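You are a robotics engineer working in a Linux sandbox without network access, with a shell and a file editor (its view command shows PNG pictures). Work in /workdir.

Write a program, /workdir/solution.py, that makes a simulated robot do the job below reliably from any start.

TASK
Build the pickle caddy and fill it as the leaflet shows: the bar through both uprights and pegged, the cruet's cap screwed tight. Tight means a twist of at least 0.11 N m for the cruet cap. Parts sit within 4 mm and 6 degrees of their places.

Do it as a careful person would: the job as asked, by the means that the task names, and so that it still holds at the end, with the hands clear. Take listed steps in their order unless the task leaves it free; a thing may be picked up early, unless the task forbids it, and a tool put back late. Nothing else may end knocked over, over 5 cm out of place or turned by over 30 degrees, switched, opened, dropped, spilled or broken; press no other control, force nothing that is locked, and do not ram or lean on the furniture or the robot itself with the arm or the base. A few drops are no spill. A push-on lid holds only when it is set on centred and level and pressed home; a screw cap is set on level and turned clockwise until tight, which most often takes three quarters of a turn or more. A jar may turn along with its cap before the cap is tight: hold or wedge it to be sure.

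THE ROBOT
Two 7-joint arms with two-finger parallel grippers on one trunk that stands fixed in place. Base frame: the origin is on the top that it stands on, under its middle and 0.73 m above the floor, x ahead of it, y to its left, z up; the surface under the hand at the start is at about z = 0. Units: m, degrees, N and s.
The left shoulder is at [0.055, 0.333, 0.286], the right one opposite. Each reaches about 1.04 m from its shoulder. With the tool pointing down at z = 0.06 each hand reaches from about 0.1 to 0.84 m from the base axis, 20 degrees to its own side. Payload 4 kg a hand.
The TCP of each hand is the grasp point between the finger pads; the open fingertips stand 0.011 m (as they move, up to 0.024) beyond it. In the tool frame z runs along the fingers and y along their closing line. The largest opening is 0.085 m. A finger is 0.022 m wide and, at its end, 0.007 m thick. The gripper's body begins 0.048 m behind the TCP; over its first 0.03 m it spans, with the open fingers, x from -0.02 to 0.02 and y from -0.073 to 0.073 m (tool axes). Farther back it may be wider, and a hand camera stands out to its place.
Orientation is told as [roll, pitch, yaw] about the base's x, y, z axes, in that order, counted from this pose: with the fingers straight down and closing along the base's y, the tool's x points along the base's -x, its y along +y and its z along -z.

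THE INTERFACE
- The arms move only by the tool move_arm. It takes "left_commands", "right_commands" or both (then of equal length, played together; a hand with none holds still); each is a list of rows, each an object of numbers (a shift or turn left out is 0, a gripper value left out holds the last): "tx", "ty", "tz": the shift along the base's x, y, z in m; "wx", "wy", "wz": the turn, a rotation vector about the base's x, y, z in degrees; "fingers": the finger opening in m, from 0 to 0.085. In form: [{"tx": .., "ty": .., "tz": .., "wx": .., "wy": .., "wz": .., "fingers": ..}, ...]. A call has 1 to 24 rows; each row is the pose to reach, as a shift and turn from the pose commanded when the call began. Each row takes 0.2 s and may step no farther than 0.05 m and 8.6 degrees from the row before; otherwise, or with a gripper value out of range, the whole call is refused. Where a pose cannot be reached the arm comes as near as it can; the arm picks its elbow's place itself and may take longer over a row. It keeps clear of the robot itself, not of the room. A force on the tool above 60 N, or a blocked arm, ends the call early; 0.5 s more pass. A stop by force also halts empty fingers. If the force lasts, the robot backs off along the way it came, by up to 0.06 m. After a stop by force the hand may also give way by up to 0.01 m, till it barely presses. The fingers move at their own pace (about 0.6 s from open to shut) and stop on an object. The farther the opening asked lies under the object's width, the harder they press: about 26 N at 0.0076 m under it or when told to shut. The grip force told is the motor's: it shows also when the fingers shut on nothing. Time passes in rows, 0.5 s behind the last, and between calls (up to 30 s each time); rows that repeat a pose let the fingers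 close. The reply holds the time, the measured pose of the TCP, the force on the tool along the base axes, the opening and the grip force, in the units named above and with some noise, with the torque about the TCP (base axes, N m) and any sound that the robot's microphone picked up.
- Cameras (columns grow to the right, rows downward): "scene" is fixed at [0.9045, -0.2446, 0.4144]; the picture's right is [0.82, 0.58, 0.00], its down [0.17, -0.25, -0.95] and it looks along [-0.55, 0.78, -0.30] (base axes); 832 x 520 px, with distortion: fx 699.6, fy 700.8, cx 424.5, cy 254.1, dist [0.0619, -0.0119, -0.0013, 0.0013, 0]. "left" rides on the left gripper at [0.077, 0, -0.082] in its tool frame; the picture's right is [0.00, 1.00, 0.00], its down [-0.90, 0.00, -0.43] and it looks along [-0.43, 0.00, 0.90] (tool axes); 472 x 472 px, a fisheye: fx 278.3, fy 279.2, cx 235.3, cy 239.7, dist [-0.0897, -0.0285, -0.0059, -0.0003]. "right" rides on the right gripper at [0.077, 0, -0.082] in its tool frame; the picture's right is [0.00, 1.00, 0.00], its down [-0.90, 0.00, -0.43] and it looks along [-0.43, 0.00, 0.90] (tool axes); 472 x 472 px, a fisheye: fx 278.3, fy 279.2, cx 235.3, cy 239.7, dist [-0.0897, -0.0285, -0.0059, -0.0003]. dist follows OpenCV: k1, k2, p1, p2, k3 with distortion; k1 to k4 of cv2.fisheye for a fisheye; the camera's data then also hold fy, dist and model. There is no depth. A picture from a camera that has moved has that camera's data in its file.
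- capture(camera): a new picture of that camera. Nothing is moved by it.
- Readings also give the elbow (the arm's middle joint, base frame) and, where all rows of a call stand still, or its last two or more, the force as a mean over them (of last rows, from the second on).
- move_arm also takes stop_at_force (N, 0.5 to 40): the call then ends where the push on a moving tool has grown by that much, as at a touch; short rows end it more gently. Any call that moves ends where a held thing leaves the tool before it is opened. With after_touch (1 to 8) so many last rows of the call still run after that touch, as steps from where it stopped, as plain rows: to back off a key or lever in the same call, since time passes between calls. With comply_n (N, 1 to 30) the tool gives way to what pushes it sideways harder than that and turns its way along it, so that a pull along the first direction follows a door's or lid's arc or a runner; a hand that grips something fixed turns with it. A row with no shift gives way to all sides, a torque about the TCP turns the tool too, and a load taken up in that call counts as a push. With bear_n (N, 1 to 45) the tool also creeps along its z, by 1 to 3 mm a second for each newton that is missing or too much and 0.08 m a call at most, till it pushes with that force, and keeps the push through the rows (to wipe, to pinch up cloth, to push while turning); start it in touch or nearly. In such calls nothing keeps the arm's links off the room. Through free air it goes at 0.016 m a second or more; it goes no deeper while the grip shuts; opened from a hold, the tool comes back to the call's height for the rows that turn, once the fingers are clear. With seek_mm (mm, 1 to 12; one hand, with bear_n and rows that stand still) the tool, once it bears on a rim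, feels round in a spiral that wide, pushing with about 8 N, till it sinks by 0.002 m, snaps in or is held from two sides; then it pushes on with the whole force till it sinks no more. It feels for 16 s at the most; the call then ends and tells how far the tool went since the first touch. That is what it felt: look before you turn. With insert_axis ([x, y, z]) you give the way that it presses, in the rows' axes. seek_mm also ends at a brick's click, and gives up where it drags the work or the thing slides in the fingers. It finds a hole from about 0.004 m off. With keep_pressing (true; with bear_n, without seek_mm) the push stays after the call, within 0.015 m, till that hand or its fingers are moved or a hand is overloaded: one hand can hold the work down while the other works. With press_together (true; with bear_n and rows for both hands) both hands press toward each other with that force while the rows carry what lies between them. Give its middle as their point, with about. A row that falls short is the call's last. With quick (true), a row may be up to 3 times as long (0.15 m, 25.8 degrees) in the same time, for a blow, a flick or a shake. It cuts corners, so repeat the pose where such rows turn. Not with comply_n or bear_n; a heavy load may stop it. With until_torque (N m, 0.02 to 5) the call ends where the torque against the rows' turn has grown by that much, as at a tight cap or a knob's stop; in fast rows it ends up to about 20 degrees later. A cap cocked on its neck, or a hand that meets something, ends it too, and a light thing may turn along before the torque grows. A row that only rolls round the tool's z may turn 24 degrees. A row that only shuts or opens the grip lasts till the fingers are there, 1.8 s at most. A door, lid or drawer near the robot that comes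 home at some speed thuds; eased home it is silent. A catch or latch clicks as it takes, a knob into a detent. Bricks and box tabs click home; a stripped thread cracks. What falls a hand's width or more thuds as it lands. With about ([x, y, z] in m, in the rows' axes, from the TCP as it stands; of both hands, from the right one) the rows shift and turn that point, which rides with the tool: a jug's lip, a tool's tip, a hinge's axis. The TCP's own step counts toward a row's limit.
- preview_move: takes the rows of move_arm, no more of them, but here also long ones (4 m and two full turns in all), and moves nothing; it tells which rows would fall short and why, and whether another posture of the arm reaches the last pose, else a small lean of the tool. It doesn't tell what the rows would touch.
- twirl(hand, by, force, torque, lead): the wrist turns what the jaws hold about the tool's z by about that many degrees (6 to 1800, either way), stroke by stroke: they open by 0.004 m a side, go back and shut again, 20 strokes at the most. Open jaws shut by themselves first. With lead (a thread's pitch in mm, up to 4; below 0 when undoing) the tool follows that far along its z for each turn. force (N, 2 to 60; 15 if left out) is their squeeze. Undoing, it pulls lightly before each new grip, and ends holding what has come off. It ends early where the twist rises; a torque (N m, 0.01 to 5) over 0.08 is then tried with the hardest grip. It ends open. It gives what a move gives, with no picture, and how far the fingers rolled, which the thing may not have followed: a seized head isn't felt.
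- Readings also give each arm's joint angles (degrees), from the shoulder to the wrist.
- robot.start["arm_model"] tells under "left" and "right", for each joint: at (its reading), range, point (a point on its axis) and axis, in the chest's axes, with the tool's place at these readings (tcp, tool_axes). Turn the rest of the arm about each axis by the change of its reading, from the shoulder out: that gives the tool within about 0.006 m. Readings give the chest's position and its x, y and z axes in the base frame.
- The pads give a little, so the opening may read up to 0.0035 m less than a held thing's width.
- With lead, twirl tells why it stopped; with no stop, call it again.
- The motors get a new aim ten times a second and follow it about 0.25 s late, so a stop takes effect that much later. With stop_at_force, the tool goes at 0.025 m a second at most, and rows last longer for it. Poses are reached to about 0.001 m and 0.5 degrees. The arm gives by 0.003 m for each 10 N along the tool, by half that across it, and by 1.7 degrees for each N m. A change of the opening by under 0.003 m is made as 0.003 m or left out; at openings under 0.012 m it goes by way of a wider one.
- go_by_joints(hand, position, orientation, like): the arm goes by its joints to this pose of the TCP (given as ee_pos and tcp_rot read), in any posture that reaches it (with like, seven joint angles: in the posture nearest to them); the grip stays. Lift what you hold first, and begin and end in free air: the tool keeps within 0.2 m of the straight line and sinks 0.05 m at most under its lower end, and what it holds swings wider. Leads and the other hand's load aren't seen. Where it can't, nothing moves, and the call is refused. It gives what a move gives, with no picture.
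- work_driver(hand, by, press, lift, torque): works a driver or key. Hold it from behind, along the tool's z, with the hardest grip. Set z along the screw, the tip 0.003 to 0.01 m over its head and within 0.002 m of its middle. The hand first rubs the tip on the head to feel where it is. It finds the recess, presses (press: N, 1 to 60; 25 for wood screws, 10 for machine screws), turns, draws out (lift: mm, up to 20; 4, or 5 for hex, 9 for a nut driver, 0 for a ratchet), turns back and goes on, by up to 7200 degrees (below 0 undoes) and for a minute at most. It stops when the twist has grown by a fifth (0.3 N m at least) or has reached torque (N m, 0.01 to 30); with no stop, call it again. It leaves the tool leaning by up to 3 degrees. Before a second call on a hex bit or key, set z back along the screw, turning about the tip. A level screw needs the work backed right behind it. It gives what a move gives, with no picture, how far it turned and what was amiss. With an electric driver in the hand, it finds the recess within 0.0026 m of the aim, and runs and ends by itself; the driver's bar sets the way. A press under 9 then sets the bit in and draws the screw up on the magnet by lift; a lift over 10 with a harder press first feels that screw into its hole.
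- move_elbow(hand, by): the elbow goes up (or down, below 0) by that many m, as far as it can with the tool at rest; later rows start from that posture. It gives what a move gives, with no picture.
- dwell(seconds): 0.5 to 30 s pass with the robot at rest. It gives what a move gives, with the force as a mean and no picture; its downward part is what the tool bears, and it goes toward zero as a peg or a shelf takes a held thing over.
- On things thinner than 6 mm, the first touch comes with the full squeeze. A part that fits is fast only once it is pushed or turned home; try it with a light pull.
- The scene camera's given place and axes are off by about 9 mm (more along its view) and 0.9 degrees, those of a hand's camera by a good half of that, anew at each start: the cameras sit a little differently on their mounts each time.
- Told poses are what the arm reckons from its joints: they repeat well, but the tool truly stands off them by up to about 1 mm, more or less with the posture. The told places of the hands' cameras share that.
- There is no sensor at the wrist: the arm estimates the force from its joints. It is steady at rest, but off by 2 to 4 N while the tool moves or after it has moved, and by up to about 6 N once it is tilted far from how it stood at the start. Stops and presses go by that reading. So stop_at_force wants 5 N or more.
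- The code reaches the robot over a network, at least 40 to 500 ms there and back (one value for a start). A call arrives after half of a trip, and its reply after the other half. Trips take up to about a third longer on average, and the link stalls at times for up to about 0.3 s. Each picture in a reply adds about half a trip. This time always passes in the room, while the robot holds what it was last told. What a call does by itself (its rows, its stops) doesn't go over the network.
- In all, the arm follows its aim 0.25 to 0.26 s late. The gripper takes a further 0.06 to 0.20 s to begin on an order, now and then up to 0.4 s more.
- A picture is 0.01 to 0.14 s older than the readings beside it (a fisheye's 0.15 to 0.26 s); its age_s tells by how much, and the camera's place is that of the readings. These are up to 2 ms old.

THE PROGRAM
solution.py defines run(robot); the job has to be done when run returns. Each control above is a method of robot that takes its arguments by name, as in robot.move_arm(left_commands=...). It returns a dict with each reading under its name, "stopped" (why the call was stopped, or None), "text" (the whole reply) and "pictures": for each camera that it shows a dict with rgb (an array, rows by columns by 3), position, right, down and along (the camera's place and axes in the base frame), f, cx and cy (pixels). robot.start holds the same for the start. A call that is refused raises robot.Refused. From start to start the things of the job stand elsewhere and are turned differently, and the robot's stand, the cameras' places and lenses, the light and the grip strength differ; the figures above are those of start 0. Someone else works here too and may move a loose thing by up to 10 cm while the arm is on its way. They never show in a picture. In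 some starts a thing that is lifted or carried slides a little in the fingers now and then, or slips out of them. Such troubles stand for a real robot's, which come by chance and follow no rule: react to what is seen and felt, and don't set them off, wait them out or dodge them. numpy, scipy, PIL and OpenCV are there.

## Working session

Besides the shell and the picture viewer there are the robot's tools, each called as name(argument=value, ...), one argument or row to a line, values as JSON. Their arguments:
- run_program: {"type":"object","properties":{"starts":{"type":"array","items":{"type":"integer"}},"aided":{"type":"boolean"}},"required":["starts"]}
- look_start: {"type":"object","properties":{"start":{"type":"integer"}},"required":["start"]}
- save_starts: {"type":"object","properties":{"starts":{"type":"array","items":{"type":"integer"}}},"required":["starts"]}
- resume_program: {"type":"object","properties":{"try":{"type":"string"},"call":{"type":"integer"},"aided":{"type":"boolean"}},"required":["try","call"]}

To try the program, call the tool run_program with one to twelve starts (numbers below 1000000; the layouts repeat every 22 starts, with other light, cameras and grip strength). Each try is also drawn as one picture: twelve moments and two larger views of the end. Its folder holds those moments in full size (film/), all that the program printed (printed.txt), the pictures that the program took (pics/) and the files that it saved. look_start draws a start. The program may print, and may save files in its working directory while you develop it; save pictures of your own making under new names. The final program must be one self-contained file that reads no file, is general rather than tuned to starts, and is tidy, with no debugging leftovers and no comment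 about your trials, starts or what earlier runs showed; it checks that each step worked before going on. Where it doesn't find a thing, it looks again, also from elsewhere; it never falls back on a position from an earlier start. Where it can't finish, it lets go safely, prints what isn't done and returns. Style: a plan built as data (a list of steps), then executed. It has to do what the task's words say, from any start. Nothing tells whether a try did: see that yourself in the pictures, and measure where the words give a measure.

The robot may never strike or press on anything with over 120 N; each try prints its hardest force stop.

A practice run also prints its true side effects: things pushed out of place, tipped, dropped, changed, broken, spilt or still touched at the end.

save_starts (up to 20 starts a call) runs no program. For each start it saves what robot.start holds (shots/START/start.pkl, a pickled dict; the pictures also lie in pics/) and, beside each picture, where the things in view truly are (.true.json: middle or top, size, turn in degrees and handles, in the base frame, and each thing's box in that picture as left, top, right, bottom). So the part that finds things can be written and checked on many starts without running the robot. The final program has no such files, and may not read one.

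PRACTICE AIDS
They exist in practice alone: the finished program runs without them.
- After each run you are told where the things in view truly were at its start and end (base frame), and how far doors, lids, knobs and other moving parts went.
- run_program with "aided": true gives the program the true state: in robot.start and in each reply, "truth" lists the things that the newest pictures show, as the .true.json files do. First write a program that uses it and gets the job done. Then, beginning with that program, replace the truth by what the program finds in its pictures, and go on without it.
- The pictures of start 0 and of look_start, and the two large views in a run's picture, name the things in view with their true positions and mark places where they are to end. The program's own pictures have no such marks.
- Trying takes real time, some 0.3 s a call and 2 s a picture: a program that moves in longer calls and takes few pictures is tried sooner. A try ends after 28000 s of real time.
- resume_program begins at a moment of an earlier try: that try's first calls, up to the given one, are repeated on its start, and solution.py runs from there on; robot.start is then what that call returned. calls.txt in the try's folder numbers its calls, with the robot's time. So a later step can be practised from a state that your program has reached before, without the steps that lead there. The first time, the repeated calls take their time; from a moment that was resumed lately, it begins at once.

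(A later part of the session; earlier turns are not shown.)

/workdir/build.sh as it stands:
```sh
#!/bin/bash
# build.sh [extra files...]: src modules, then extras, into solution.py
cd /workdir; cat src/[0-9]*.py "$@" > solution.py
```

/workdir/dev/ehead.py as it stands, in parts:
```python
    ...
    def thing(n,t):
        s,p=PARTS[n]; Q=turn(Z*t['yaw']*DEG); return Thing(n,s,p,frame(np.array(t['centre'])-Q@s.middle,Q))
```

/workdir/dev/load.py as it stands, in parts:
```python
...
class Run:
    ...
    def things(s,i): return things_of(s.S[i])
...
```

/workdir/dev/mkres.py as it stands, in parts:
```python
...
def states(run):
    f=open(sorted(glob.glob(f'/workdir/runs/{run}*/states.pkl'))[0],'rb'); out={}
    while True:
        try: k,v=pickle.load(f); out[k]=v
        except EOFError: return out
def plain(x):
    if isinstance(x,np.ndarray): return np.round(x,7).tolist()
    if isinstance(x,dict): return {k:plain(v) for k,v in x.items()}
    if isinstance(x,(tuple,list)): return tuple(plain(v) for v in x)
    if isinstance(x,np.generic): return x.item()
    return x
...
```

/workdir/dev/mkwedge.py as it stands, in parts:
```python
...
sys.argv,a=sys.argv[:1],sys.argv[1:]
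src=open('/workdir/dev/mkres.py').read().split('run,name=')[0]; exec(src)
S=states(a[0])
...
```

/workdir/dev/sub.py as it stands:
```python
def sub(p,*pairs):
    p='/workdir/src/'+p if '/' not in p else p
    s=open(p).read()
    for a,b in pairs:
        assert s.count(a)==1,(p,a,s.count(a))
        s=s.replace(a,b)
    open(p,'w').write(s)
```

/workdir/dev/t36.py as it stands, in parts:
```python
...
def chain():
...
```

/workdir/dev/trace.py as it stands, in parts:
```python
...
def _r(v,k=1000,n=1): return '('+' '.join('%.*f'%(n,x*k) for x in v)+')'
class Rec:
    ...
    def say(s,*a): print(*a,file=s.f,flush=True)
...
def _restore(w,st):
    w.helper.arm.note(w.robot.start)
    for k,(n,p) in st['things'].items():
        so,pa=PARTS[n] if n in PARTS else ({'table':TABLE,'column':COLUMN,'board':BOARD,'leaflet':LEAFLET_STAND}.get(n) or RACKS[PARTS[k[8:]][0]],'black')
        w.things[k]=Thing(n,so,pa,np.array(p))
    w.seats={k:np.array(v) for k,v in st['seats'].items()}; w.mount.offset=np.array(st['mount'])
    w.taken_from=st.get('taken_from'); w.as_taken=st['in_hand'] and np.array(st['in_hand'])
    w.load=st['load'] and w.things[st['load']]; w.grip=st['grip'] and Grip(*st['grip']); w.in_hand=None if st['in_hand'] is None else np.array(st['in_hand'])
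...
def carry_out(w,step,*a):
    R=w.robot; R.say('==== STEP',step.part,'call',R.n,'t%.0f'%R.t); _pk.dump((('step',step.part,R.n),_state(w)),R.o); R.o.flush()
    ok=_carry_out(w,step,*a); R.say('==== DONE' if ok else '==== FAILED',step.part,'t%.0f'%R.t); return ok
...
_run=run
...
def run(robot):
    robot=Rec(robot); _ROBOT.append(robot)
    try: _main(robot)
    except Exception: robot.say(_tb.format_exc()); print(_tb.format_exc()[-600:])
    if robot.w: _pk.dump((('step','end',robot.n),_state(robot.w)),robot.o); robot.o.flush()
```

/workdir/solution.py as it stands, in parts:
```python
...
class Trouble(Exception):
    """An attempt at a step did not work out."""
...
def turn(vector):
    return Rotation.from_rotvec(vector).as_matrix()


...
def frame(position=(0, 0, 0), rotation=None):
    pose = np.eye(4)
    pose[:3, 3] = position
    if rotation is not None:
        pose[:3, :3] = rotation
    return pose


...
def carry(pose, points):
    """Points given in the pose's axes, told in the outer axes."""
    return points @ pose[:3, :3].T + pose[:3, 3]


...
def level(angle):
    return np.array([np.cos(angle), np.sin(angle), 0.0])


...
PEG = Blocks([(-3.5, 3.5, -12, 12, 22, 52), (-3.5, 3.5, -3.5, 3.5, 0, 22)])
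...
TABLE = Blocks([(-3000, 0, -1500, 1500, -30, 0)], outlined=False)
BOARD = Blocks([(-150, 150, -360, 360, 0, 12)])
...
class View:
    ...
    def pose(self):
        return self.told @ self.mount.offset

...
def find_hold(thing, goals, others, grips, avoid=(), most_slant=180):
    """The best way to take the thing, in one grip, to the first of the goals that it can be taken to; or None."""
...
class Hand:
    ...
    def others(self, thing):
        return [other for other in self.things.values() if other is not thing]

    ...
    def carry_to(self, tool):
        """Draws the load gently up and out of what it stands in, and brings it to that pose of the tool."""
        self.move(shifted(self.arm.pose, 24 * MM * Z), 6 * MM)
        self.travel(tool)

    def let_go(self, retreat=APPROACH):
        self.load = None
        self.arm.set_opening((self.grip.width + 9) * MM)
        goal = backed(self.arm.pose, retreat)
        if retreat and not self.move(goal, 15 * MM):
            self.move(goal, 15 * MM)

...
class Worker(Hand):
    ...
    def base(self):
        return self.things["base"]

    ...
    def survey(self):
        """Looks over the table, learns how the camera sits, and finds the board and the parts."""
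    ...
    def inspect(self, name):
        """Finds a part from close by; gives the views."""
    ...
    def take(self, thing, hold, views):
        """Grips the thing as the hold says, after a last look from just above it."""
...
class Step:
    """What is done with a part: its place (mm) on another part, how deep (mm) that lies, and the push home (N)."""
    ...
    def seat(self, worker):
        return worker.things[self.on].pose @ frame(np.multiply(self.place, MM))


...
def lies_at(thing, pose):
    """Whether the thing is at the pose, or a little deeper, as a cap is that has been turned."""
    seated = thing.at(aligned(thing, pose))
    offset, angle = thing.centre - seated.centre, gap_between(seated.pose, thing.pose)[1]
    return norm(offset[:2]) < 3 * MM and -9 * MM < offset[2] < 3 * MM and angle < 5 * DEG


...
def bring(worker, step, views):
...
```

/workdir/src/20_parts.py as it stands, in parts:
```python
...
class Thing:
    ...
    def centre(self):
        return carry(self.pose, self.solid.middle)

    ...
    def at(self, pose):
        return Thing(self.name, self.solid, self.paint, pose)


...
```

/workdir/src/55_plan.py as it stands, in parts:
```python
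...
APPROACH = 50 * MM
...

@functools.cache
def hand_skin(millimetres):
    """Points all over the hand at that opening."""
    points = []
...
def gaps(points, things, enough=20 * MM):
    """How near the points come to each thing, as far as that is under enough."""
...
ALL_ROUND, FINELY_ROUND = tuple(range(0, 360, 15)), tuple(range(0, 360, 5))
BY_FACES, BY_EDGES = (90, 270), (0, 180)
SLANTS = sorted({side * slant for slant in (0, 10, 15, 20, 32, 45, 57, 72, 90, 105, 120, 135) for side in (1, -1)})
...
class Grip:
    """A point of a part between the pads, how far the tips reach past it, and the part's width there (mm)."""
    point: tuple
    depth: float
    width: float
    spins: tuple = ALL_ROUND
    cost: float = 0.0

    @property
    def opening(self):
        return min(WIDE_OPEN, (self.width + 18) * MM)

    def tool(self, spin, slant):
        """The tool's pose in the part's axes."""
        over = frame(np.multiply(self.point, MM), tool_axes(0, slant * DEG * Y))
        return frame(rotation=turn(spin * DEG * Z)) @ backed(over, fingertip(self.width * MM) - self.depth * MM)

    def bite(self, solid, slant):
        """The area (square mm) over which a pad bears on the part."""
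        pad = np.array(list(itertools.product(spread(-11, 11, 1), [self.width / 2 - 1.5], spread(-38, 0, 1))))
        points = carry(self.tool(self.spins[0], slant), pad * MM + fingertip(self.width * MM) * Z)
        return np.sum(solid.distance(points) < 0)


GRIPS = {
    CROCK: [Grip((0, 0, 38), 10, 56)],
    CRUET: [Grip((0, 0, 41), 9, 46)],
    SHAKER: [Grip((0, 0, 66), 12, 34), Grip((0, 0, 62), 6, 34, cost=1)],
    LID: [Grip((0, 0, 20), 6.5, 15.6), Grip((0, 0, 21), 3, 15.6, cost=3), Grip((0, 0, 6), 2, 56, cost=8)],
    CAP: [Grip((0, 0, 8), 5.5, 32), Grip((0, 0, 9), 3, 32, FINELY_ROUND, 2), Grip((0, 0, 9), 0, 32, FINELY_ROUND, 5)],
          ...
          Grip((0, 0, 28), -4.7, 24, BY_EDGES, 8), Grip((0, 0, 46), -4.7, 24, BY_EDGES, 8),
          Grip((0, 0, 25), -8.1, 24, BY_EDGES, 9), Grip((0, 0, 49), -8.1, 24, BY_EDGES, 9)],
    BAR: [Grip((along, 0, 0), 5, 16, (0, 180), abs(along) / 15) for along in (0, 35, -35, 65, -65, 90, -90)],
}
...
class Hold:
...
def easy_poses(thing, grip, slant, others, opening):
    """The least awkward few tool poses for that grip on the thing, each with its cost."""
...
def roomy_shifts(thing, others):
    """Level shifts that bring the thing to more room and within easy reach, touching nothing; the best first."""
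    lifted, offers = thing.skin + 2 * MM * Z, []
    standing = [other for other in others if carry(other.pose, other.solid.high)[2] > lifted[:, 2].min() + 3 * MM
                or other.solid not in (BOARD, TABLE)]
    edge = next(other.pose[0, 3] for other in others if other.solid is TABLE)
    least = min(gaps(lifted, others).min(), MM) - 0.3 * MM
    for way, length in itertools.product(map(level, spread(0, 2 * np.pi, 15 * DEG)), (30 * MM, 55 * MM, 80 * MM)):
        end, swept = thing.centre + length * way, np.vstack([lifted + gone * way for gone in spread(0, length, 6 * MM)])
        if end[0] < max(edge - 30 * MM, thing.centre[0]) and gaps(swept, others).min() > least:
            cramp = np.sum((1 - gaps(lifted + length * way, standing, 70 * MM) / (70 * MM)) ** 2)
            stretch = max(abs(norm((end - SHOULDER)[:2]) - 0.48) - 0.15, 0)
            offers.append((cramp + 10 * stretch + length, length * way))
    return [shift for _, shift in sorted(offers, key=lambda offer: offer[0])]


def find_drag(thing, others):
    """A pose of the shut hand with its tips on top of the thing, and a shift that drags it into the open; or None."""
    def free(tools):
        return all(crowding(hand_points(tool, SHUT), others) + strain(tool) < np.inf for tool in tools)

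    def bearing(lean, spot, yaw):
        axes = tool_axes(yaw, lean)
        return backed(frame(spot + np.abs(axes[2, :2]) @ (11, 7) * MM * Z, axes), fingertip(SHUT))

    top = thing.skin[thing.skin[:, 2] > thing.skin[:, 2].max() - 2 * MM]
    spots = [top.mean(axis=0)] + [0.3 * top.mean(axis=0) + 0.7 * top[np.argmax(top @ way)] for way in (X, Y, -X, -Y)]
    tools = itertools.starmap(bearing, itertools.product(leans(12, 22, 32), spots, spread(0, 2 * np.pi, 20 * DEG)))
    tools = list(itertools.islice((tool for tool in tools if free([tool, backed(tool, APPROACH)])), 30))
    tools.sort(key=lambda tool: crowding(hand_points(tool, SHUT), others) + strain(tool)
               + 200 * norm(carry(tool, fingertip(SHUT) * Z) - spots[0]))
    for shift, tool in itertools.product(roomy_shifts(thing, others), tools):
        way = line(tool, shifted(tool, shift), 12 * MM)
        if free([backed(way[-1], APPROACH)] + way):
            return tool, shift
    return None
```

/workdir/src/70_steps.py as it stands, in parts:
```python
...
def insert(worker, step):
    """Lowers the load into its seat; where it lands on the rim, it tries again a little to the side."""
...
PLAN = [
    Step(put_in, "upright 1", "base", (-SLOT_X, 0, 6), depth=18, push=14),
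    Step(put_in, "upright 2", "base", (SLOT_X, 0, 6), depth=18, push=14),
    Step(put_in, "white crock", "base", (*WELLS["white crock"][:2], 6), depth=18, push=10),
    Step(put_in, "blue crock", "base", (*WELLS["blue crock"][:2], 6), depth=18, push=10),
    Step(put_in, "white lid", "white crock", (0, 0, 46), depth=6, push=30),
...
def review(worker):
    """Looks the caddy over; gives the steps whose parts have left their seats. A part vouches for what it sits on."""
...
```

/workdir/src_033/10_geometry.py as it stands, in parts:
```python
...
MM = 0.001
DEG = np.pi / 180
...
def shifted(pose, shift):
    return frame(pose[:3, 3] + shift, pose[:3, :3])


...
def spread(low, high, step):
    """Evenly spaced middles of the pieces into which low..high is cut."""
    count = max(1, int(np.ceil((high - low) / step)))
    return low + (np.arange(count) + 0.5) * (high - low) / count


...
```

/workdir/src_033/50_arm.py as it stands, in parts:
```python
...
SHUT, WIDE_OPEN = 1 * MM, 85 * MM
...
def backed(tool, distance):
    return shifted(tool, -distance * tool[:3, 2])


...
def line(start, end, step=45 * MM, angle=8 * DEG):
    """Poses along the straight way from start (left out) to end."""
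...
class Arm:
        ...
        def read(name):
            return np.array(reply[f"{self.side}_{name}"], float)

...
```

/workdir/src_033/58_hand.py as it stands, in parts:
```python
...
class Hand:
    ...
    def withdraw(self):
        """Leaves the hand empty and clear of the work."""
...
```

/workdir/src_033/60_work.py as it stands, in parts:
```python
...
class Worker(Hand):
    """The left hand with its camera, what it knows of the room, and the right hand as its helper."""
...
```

```bash
cd /workdir; cp -r src src_038; cd dev; export OMP_NUM_THREADS=1 OPENBLAS_NUM_THREADS=1; cat > /tmp/e.py <<'E'
import sys; sys.path.insert(0,'/workdir/dev')
from sub import sub
sub('55_plan.py',
('''    """A point of a part between the pads, how far the tips reach past it, and the part's width there (mm)."""
    point: tuple
    depth: float
    width: float
    spins: tuple = ALL_ROUND
    cost: float = 0.0

    @property
    def opening(self):
        return min(WIDE_OPEN, (self.width + 18) * MM)
''','''    """A point of a part between the pads, how far the tips reach past it, and the part's width there (mm)."""
    point: tuple
    depth: float
    width: float
    spins: tuple = ALL_ROUND
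    cost: float = 0.0
    play: float = 18.0

    @property
    def opening(self):
        return min(WIDE_OPEN, (self.width + self.play) * MM)
'''),
('''          Grip((0, 0, 25), -8.1, 24, BY_EDGES, 9), Grip((0, 0, 49), -8.1, 24, BY_EDGES, 9)],
''','''          Grip((0, 0, 25), -8.1, 24, BY_EDGES, 9), Grip((0, 0, 49), -8.1, 24, BY_EDGES, 9),
          Grip((0, 0, 38), 2, 24, BY_EDGES, 10, 8), Grip((0, 0, 52), 2, 24, BY_EDGES, 11, 8),
          Grip((0, 0, 22), 2, 24, BY_EDGES, 11, 8), Grip((0, 0, 8), 2, 7, BY_EDGES, 11, 8)],
'''),
('''    for way, length in itertools.product(map(level, spread(0, 2 * np.pi, 15 * DEG)), (30 * MM, 55 * MM, 80 * MM)):
        end, swept = thing.centre + length * way, np.vstack([lifted + gone * way for gone in spread(0, length, 6 * MM)])
        if end[0] < max(edge - 30 * MM, thing.centre[0]) and gaps(swept, others).min() > least:
''','''    for way, length in itertools.product(map(level, np.radians(ALL_ROUND)), np.array([10, 30, 55, 80]) * MM):
        end, swept = thing.centre + length * way, np.vstack([lifted + gone * way for gone in spread(0, length, 6 * MM)])
        if end[0] < max(edge - 0.75 * thing.solid.radius, thing.centre[0] + MM) and gaps(swept, others).min() > least:
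'''),
('''    def bearing(lean, spot, yaw):
''','''    def frees(shift):
        moved = thing.at(shifted(thing.pose, shift))
        return any(easy_poses(moved, grip, slant, others, grip.opening) for grip in GRIPS[thing.solid]
                   for slant in SLANTS if grip.bite(thing.solid, slant) > 60)

    def bearing(lean, spot, yaw):
'''),
('''    for shift, tool in itertools.product(roomy_shifts(thing, others), tools):
        way = line(tool, shifted(tool, shift), 12 * MM)
        if free([backed(way[-1], APPROACH)] + way):
            return tool, shift
    return None
''','''    shifts = roomy_shifts(thing, others) if tools else []
    for shift in itertools.chain(filter(frees, shifts), shifts):
        for tool in tools:
            way = line(tool, shifted(tool, shift), 12 * MM)
            if free([backed(way[-1], APPROACH)] + way):
                return tool, shift
    return None
'''),
('''    def bite(self, solid, slant):
''','''    @functools.cache
    def bite(self, solid, slant):
'''),
)
E
python3 /tmp/e.py; grep -n "class Solid" -A28 ../src/10_geometry.py;
(python3 t47.py "peg 1,peg 2" 1 120 > /tmp/o1.txt &  python3 t47.py "peg 1,peg 2" 2 80 strip > /tmp/o2.txt; wait); grep -v "^   DL" /tmp/o1.txt; cat /tmp/o2.txt
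```

```text
109:class Solid:
110-    """A shape with a bounding box (low, high), a signed distance, skin points and edges."""
111-    low = high = skin = None
112-    round = False
113-
114-    @property
115-    def middle(self):
116-        return (self.low + self.high) / 2
117-
118-    @property
119-    def radius(self):
120-        return norm(self.high - self.low) / 2
121-
122-    def cuts(self, starts, directions, near, far, depth=0.15 * MM):
123-        """Which rays pass through the solid between the distances near and far."""
124-        slopes = np.where(np.abs(directions) < 1e-9, 1e-9, directions)
125-        a, b = (self.low + depth - starts) / slopes, (self.high - depth - starts) / slopes
126-        enter = np.maximum(np.minimum(a, b).max(axis=1), near)
127-        leave = np.minimum(np.maximum(a, b).min(axis=1), far)
128-        hit = leave > enter
129-        if hit.any():
130-            steps = enter[hit, None] + (leave - enter)[hit, None] * spread(0, 1, 1 / 24)
131-            points = starts[hit, None] + steps[..., None] * directions[hit, None]
132-            hit[hit] = self.distance(points).min(axis=1) < -depth
133-        return hit
134-
135-
136-class Lathe(Solid):
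137-    """A solid of revolution about z; its profile (radius, height in mm) runs from foot to top."""
   - peg 1 65 world [364. 551.  40.] base [-0. 27. 28.] tilt 90 head 170 edge 567 11s
   l peg 1 73 world [335. 746.  15.] base [-131.  -43.    4.] tilt 90 head 161 edge 519 (0, 0, 52) d2.0 o32 2s
   l peg 1 56 world [434. 899.  15.] base [-183.  -66.    3.] tilt 90 head -28 edge 570 (0, 0, 8) d2.0 o15 1s
   l peg 1 69 world [432. 821.  15.] base [ 85. 219.   4.] tilt 90 head 108 edge 519 (0, 0, 52) d2.0 o32 1s
   l peg 1 74 world [533. 719.  11.] base [ 67. 112.  -1.] tilt 75 head -160 edge 567 (0, 0, 38) d2.0 o32 2s
   l peg 1 70 world [440. 769.  15.] base [186.  -1.   3.] tilt 90 head -75 edge 567 (0, 0, 8) d2.0 o15 2s
   l peg 1 67 world [361. 829.  15.] base [136.  24.   4.] tilt 90 head -20 edge 516 (0, 0, 8) d2.0 o15 3s
   l peg 1 67 world [252. 742.  15.] base [ 30. 115.   3.] tilt 90 head -18 edge 516 (0, 0, 22) d2.0 o32 2s
   Dl peg 1 70 world [551. 877.   4.] base [ 276. -126.   -9.] tilt 90 head -148 edge 567 drag[ -0. -80.] (0, 0, 22) d2.0 o32 5s
   l peg 1 62 world [444. 872.  15.] base [220. -52.   4.] tilt 90 head -72 edge 518 (0, 0, 52) d2.0 o32 2s
   Dl peg 2 70 world [484. 453.  15.] base [-133.    2.    4.] tilt 90 head -104 edge 567 drag[ 57. -57.] (0, 0, 8) d2.0 o15 9s
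   l peg 1 67 world [450. 934.  15.] base [255. -44.   4.] tilt 90 head 111 edge 516 (0, 0, 8) d2.0 o15 1s
   l peg 2 72 world [449. 370.  16.] base [  37. -316.    4.] tilt 90 head 39 edge 569 (0, 0, 8) d2.0 o15 2s
   l peg 1 65 world [438. 687.  15.] base [136. -47.   3.] tilt 90 head 2 edge 567 (0, 0, 52) d2.0 o32 2s
   l peg 1 65 world [507. 605.  15.] base [  55. -116.    3.] tilt 90 head -79 edge 567 (0, 0, 8) d2.0 o15 2s
   l peg 2 66 world [410. 543.  15.] base [-146.  -71.    3.] tilt 90 head -153 edge 568 (0, 0, 8) d2.0 o15 1s
   l peg 1 71 world [445. 879.  16.] base [191.  -3.   4.] tilt 90 head 19 edge 566 (0, 0, 52) d2.0 o32 1s
   l peg 1 91 world [311. 490.  15.] base [ -34. -105.    3.] tilt 90 head 128 edge 519 (0, 0, 8) d2.0 o15 3s
   Dl peg 2 73 world [443. 654.  40.] base [-49.  74.  28.] tilt 90 head 83 edge 519 drag[ 53. -14.] (0, 0, 8) d2.0 o15 5s
   DDDl peg 1 56 world [505. 839.  15.] base [-144.   17.    3.] tilt 90 head -94 edge 570 drag[14. 53.] drag[29. -8.] drag[ -3. -10.] (0, 0, 52) d2.0 o32 22s
   l peg 1 56 world [466. 874.  15.] base [-167.  -29.    3.] tilt 90 head -77 edge 570 (0, 0, 8) d2.0 o15 2s
   l peg 1 72 world [493. 836.  16.] base [ 87. 149.   3.] tilt 90 head -160 edge 569 (0, 0, 22) d2.0 o32 2s
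   l peg 2 71 world [473. 548.  16.] base [-136.  -52.    3.] tilt 90 head 122 edge 566 (0, 0, 8) d2.0 o15 2s
   l peg 1 62 world [339. 704.  40.] base [60. 64. 28.] tilt 90 head 21 edge 518 (0, 0, 8) d2.0 o15 1s
   l peg 2 74 world [379. 527.  15.] base [ -49. -103.    3.] tilt 90 head 92 edge 567 (0, 0, 8) d2.0 o15 2s
   l peg 1 70 world [478. 761.  15.] base [173. -37.   3.] tilt 90 head -103 edge 567 (0, 0, 8) d2.0 o15 2s
   - peg 1 70 world [452. 583.  40.] base [ 1. 15. 27.] tilt 90 head -7 edge 567 14s
   DDDD peg 2 65 world [543. 304.   4.] base [-245. -154.   -9.] tilt 90 head -81 edge 567 drag[ 0. 30.] drag[ 0. 10.] drag[ 0. 10.] drag[ 0. 10.] 103s
   l peg 1 66 world [483. 872.  15.] base [ 187. -122.    4.] tilt 90 head -56 edge 568 (0, 0, 52) d2.0 o32 2s
   l peg 1 91 world [389. 498.  15.] base [  44. -103.    3.] tilt 90 head 54 edge 519 (0, 0, 8) d2.0 o15 1s
   l peg 2 72 world [470. 392.  16.] base [  58. -294.    4.] tilt 90 head -9 edge 569 (0, 0, 8) d2.0 o15 1s
{'DL': 20, 'DDDl': 1, 'DDDD': 1, 'Dl': 3, '-': 2, 'l': 24, 'L': 69}
   l peg 2 69 world [501. 416.   4.] base [ 132. -190.   -8.] tilt 90 head -139 edge 519 (0, 0, 8) d2.0 o15 2s
   l peg 2 72 world [485. 583.  16.] base [  75. -104.    4.] tilt 90 head -10 edge 569 (0, 0, 52) d2.0 o32 2s
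   l peg 1 72 world [472. 822.  16.] base [ 65. 136.   3.] tilt 90 head -143 edge 569 (0, 0, 8) d2.0 o15 2s
   l peg 2 65 world [495. 509.  15.] base [ -41. -105.    3.] tilt 90 head 164 edge 567 (0, 0, 8) d2.0 o15 2s
   l peg 2 74 world [471. 426.  15.] base [  59. -187.    4.] tilt 90 head -139 edge 567 (0, 0, 8) d2.0 o15 1s
   l peg 2 66 world [492. 472.  15.] base [-212. -157.    4.] tilt 90 head 169 edge 568 (0, 0, 8) d2.0 o15 1s
   l peg 2 71 world [490. 536.  16.] base [-148.  -70.    3.] tilt 90 head 141 edge 566 (0, 0, 8) d2.0 o15 2s
   l peg 1 66 world [486. 824.  15.] base [ 140. -128.    4.] tilt 90 head -116 edge 568 (0, 0, 52) d2.0 o32 2s
   Dl peg 1 91 world [494. 616.   4.] base [157.   8.  -8.] tilt 90 head 97 edge 519 drag[ 0. 80.] (0, 0, 8) d2.0 o15 7s
   l peg 2 73 world [496. 408.   4.] base [191. 150.  -9.] tilt 90 head -118 edge 519 (0, 0, 8) d2.0 o15 2s
   l peg 1 65 world [470. 801.  15.] base [250. -78.   3.] tilt 90 head 57 edge 567 (0, 0, 22) d2.0 o32 2s
   l peg 2 66 world [495. 449.  15.] base [-235. -161.    4.] tilt 90 head 96 edge 568 (0, 0, 8) d2.0 o15 2s
   DL peg 2 56 world [475. 603.  40.] base [93. 47. 28.] tilt 90 head 65 edge 570 drag[ 69. -40.] (0, 0, 38) d2.0 o42 8s
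   l peg 1 73 world [490. 657.   4.] base [-57. 120.  -8.] tilt 90 head -59 edge 519 (0, 0, 52) d2.0 o32 3s
   l peg 2 73 world [501. 499.   4.] base [100. 146.  -9.] tilt 90 head 133 edge 519 (0, 0, 8) d2.0 o15 2s
   l peg 1 74 world [501. 873.  15.] base [  9. 258.   3.] tilt 90 head 74 edge 567 (0, 0, 8) d2.0 o15 2s
   l peg 1 73 world [499. 764.   4.] base [-164.  119.   -8.] tilt 90 head -168 edge 519 (0, 0, 8) d2.0 o15 2s
   l peg 2 67 world [474. 627.  15.] base [ -41. -124.    4.] tilt 90 head 115 edge 516 (0, 0, 22) d2.0 o32 3s
   l peg 1 91 world [500. 364.   4.] base [ 146. -245.   -8.] tilt 90 head 86 edge 519 (0, 0, 8) d2.0 o15 2s
   l peg 1 70 world [469. 755.  15.] base [168. -27.   3.] tilt 90 head -56 edge 567 (0, 0, 8) d2.0 o15 2s
   Dl peg 1 70 world [485. 725.  15.] base [136. -38.   3.] tilt 90 head -133 edge 567 drag[14. 53.] (0, 0, 8) d2.0 o15 4s
   Dl peg 1 91 world [489. 577.   4.] base [150. -31.  -8.] tilt 90 head 90 edge 519 drag[ 7. -7.] (0, 0, 8) d2.0 o15 7s
   DL peg 2 91 world [485. 662.  10.] base [152.  54.  -2.] tilt 104 head 53 edge 519 drag[10.  0.] (0, 0, 38) d-1.2 o42 5s
   l peg 1 65 world [491. 665.  15.] base [ 115. -101.    3.] tilt 90 head -120 edge 567 (0, 0, 8) d2.0 o15 3s
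   l peg 1 91 world [504. 449.   4.] base [ 156. -160.   -8.] tilt 90 head 133 edge 519 (0, 0, 8) d2.0 o15 2s
   l peg 1 69 world [500. 733.   4.] base [148. 126.  -8.] tilt 90 head 163 edge 519 (0, 0, 8) d2.0 o15 2s
   DL peg 1 62 world [468. 735.  40.] base [ 82. -66.  28.] tilt 90 head -44 edge 518 drag[21. 77.] (0, 0, 38) d-1.2 o42 5s
   l peg 2 56 world [485. 507.  15.] base [183.  80.   4.] tilt 90 head -67 edge 570 (0, 0, 8) d2.0 o15 2s
   Dl peg 2 69 world [484. 500.   4.] base [ 120. -105.   -8.] tilt 90 head 72 edge 519 drag[10. -3.] (0, 0, 52) d2.0 o32 9s
{'DL': 3, 'Dl': 4, 'l': 22, 'L': 51}
```

```bash
cd /workdir/dev; python3 - <<'E'
import sys; sys.path.insert(0,'/workdir/dev')
from sub import sub
sub('55_plan.py',('edge - 0.75 * thing.solid.radius','edge - 0.55 * thing.solid.radius'))
E
cat > mkcap.py <<'E'
"""mkcap.py RUN CAPTURE STEP [laststep]: goes on from the state at that capture"""
import sys,pickle,subprocess
sys.argv,a=sys.argv[:1],sys.argv[1:]
src=open('/workdir/dev/mkres.py').read().split('run,name=')[0]; exec(src)
S=states(a[0]); name=a[2]; last=a[3] if len(a)>3 else 'peg 2'
open('/workdir/dev/_res.py','w').write(f'''
_ST={plain(S[int(a[1])])!r}
def _main(robot):
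    if robot.start['t']<1: return _run(robot)
    w=Worker(robot); _restore(w,_ST)
    for step in PLAN:
        if step.part not in w.seats or step.part=={name!r}:
            if not carry_out(w,step): break
        if step.part=={last!r}: break
    if 'peg 2' in w.seats: print('review',[s.part for s in review(w)])
    w.withdraw()
''')
subprocess.run(['/workdir/build.sh','dev/trace.py','dev/_res.py'])
E
python3 mkcap.py 038_start91 750 "peg 2"; cat trace.py | head -120; grep -n "^ *7[45][0-9]\b" ../runs/038_start91/calls.txt | head -30
```

```text
# ---- dev only: tracing
import pickle as _pk, time as _tm, traceback as _tb, os as _os
_TN={'caddy base':'base','white pickle crock':'white crock','blue pickle crock':'blue crock','soy cruet':'cruet','chilli shaker':'shaker','caddy upright':'upright','locking peg':'peg','carrying bar':'bar','white crock lid':'white lid','blue crock lid':'blue lid','cruet cap':'cap'}
def _r(v,k=1000,n=1): return '('+' '.join('%.*f'%(n,x*k) for x in v)+')'
class Rec:
    def __init__(s,robot):
        s.r=robot; s.start=robot.start; s.Refused=robot.Refused; s.f=open('log.txt','a'); s.p=open('calls.pkl','ab'); s.n=0; s.truth=[]; s.t=robot.start['t']; s.w=None; s.o=open('states.pkl','ab')
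        _pk.dump(('start',{},robot.start),s.p)
    def say(s,*a): print(*a,file=s.f,flush=True)
    def __getattr__(s,name):
        def call(**kw):
            s.n+=1
            try: r=getattr(s.r,name)(**kw)
            except s.Refused as e:
                s.say('#%d'%s.n,name,'REFUSED',e); _pk.dump((name,kw,str(e)),s.p); raise
            _pk.dump((name,kw,r),s.p); s.p.flush()
            if name=='capture':
                s.truth=r.get('truth') or []
                _pk.dump((s.n,_state(s.w)),s.o); s.o.flush()
            opt=' '.join('%s=%s'%(k[:6],np.round(v,3).tolist()) for k,v in kw.items() if not k.endswith('commands') and not isinstance(v,str) and k!='insert_axis')
            rows=kw.get('left_commands') or kw.get('right_commands') or []
            extra=[l for l in r['text'].split('\n') if l.strip() and not l.startswith(('left_','right_','t:','chest','left joints','right joints'))]
            if 'left_ee_pos' in r:
                s.t=r['t']; h='right' if 'right_commands' in kw else 'left'; extra=[l for l in extra if not l.startswith('stops so')]
                s.say('  #%d'%s.n,name[:4]+' R'*(h=='right'),len(rows),opt,'t%.0f'%r['t'],_r(r[h+'_ee_pos']),_r(r[h+'_tcp_rot'],1),'F'+_r(r[h+'_wrist_force'],1),'T'+_r(r[h+'_torque'],1,2),'op%.1f'%(r[h+'_opening']*1000),_r(r[h+'_joint angles'],1,0),extra or '')
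            else: s.say('  #%d'%s.n,name[:4])
            return r
        return call
    def vs(s,t):
        if t.pose is None: return t.name+' none'
        out='%s %s T%.1f'%(t.name,_r(t.centre),tilt_of(t.pose)/DEG)
        c=[x for x in s.truth if _TN.get(x['name'])==t.name.rstrip(' 12')]
        if c:
            x=min(c,key=lambda x:norm(t.centre-x['centre']))
            out+=' err%s trueT%d'%(_r(t.centre-x['centre']),x['tilt'])
            if not t.solid.round: out+=' yawerr%.1f'%(wrap(2*(heading(t.pose[:3,0])-x['yaw']*DEG))/2/DEG)
        return out
def _state(w):
    return dict(things={k:(t.name,t.pose) for k,t in w.things.items()},seats=w.seats,mount=w.mount.offset,taken_from=w.taken_from,load=w.load and w.load.name,grip=w.grip and tuple(w.grip.__dict__.values()),in_hand=w.in_hand)
def _restore(w,st):
    w.helper.arm.note(w.robot.start)
    for k,(n,p) in st['things'].items():
        so,pa=PARTS[n] if n in PARTS else ({'table':TABLE,'column':COLUMN,'board':BOARD,'leaflet':LEAFLET_STAND}.get(n) or RACKS[PARTS[k[8:]][0]],'black')
        w.things[k]=Thing(n,so,pa,np.array(p))
    w.seats={k:np.array(v) for k,v in st['seats'].items()}; w.mount.offset=np.array(st['mount'])
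    w.taken_from=st.get('taken_from'); w.as_taken=st['in_hand'] and np.array(st['in_hand'])
    w.load=st['load'] and w.things[st['load']]; w.grip=st['grip'] and Grip(*st['grip']); w.in_hand=None if st['in_hand'] is None else np.array(st['in_hand'])
_SC=[]
_fit=fit
def fit(*a,**k):
    r=_fit(*a,**k); _SC.append(r); return r
def _wrap(name,after=None,before=None):
    meth=hasattr(Worker,name); f=getattr(Worker,name) if meth else globals()[name]
    def g(w,*a,**k):
        R=w.robot; t0=_tm.process_time(); n0=len(_SC)
        if before: R.say(name.upper(),before(w,R,*a))
        r=f(w,*a,**k)
        if after: R.say(name.upper(),after(w,R,r,*a),'sc'+_r(_SC[n0:][-6:],100,0),'cpu%.0f'%(_tm.process_time()-t0))
        return r
    if meth: setattr(Worker,name,g)
    else: globals()[name]=g
_wrap('survey',lambda w,R,r:'\n    '.join(R.vs(t) for t in w.things.values() if t.name in PARTS or t.name in('table','leaflet','board')))
_wrap('locate',lambda w,R,r,t,v:'%.2f '%r+R.vs(t))
_wrap('take',lambda w,R,r,t,h,v:R.vs(t),lambda w,R,t,h,v:'%s cost%.1f grip%s tilt%.0f roll%.0f>%.0f'%(t.name,h.cost,np.round(h.grip.point).tolist(),180-tilt_of(h.take)/DEG,polar(h.take)[3]/DEG,polar(h.leave)[3]/DEG))
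_wrap('see_base',lambda w,R,r,v:R.vs(w.base))
_wrap('see_load',lambda w,R,r,v:'%s slide%.1f '%(r,w.slide*1000)+R.vs(w.load)+' inhand'+_r(w.in_hand[:3,3])+_r(w.in_hand[:3,2],57.3))
_wrap('see_bar',lambda w,R,r,v,l:R.vs(w.things['bar'])+' seat'+_r(w.seats['bar'][:3,3]))
_wrap('find_resting_bar',lambda w,R,r:R.vs(w.things['bar'])+' seat'+_r(w.seats['bar'][:3,3]))
_wrap('insert',lambda w,R,r,s:'height %.1f'%((w.load.pose[2,3]-s.seat(w)[2,3])*1000))
_wrap('is_seated',lambda w,R,r,s,v:str(r)+' '+R.vs(w.things[s.part]))
_wrap('find_base',None,lambda w,R:'')
_wrap('turn_cap',lambda w,R,r,s,a,*b:'twist %.3f angle %.0f '%(r,a/DEG)+str([(x['yaw'],x['centre'][2],x['tilt']) for x in R.truth if x['name'] in('cruet cap','soy cruet')]))
_wrap('enter_window',lambda w,R,r,d,f:'%s tip %.1f'%(r,tip_place(w,d)*1000))
_wrap('slide_bar',lambda w,R,r,d,f:'tip %.1f '%(tip_place(w,d)*1000)+R.vs(w.load))
_wrap('get_help',lambda w,R,r,t,*a:str(r)+' '+R.vs(t))
_wrap('drag',lambda w,R,r,t:str(r)+' '+R.vs(t),lambda w,R,t:R.vs(t))
_wrap('set_right',None,lambda w,R,t,v,*a:t.name)
_wrap('recover',None,lambda w,R:'')
_wrap('find_strays',None,lambda w,R:str(w.strays))
_carry_out=carry_out
def carry_out(w,step,*a):
    R=w.robot; R.say('==== STEP',step.part,'call',R.n,'t%.0f'%R.t); _pk.dump((('step',step.part,R.n),_state(w)),R.o); R.o.flush()
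    ok=_carry_out(w,step,*a); R.say('==== DONE' if ok else '==== FAILED',step.part,'t%.0f'%R.t); return ok
_init=Worker.__init__
def _init2(w,robot): _init(w,robot); robot.w=w
Worker.__init__=_init2
_Tinit=Trouble.__init__
_ROBOT=[]
def _Tinit2(e,m): _Tinit(e,m); _ROBOT and _ROBOT[0].say('!!!! TROUBLE',m)
Trouble.__init__=_Tinit2
_run=run
def _main(robot): _run(robot)
def run(robot):
    robot=Rec(robot); _ROBOT.append(robot)
    try: _main(robot)
    except Exception: robot.say(_tb.format_exc()); print(_tb.format_exc()[-600:])
    if robot.w: _pk.dump((('step','end',robot.n),_state(robot.w)),robot.o); robot.o.flush()
740:740 1152.2 s dwell
741:741 1152.4 s capture
742:742 1155.5 s move_arm
743:743 1156.7 s dwell
744:744 1156.9 s capture
745:745 1159.1 s move_arm
746:746 1160.2 s dwell
747:747 1160.4 s capture
748:748 1163.5 s move_arm
749:749 1164.7 s dwell
750:750 1164.9 s capture
751:751 1193.2 s move_arm
752:752 1194.0 s move_arm
753:753 1196.3 s move_arm
754:754 1198.2 s move_arm
755:755 1201.9 s move_arm
756:756 1203.4 s move_arm
757:757 1205.1 s move_arm
758:758 1206.3 s dwell
759:759 1206.5 s capture
```

```bash
cd /workdir; cat > dev/pegstrip.py <<'E'


# ---- dev only: lay the pegs near the board's front edge and the base, to practise the recovery
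def _main(robot):
    R=robot; rng=np.random.default_rng(int(np.asarray(R.start['pictures']['left']['rgb']).sum()))
    w=Worker(robot); w.survey(); names=['peg 1','peg 2']; k=0
    def to_rack(w,step):
        views=w.inspect(step.part); th=w.things[step.part]
        if lies_at(th,step.seat(w)): return
        bring(w,step,views); w.inspect(step.part)
        if not lies_at(th,step.seat(w)): raise Trouble('not in the rack')
    while names and R.t<760:
        name=names[k%len(names)]; k+=1
        try:
            views=w.inspect(name); th=w.things[name]; edge=w.things['table'].pose[0,3]; bx=w.things['board'].centre[0]+0.15
            for _ in range(200):
                if edge-bx>0.03 and rng.uniform()<0.75: spot=np.array([bx+rng.uniform(-0.02,0.006),rng.uniform(0.33,0.87),0.03])
                else: spot=carry(w.base.pose,np.r_[rng.uniform(-1,1,2)*(0.16,0.13),0])+0.018*Z
                if spot[0]>edge-0.035: continue
                way=rng.uniform(0,6.28)
                if np.cos(way)>0.6 and spot[0]>edge-0.05: continue
                goal=frame(spot,turn(25*DEG*np.cross(Z,level(way)))@turn(way*Z))
                if gaps(carry(goal,PEG.skin),[o for o in w.others(th) if o.solid not in (TABLE,BOARD)]).min()<8*MM: continue
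                hold=find_hold(th,[goal],w.others(th),GRIPS[PEG][:1],(),0)
                if hold: break
            w.take(th,hold,views); w.carry_to(hold.leave); w.let_go(); R.say('DROP',name,_r(spot),round(way/DEG))
        except Trouble as e: R.say('RIG',e)
        ok=carry_out(w,Step(to_rack,name,'rack of '+name,(0,0,0),depth=16),4); print(name,'ok' if ok else 'GAVE UP')
        if not ok: names.remove(name); w.withdraw()
    w.withdraw()
E
./build.sh dev/trace.py dev/pegstrip.py; python3 -c "import ast;ast.parse(open('solution.py').read())"; for s in 56 62 65 66 67 68 69 70 71 72 73 74; do echo -n "$s: "; grep -m1 "table (" runs/031_start$s/log.txt | cut -c1-60;  grep -m1 "board (" runs/031_start$s/log.txt | cut -c1-60; done 2>&1 | head -30
```

```text
56: SURVEY table (-929.7 0.0 -15.0) T0.0
    board (359.3 650.5 6.0) T0.0
62: SURVEY table (-982.2 0.0 -15.0) T0.0
    board (324.8 663.2 6.0) T0.0
65: SURVEY table (-933.2 0.0 -15.0) T0.0
    board (370.8 550.5 6.0) T0.0
66: SURVEY table (-932.4 0.0 -15.0) T0.0
    board (368.6 649.5 6.0) T0.0
67: SURVEY table (-984.0 0.0 -15.0) T0.0
    board (335.0 700.7 6.0) T0.0
68: SURVEY table (-1030.2 0.0 -15.0) T0.0
    board (279.8 691.5 6.0) T0.0
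69: SURVEY table (-981.1 0.0 -15.0) T0.0
    board (319.9 600.8 6.0) T0.0
70: SURVEY table (-932.5 0.0 -15.0) T0.0
    board (371.5 650.4 6.0) T0.0
71: SURVEY table (-934.2 0.0 -15.0) T0.0
    board (369.8 650.5 6.0) T0.0
72: SURVEY table (-930.6 0.0 -15.0) T0.0
    board (373.4 648.5 6.0) T0.0
73: SURVEY table (-981.4 0.0 -15.0) T0.0
    board (319.6 600.4 6.0) T0.0
74: SURVEY table (-933.3 0.0 -15.0) T0.0
    board (367.7 667.9 6.0) T0.0
```

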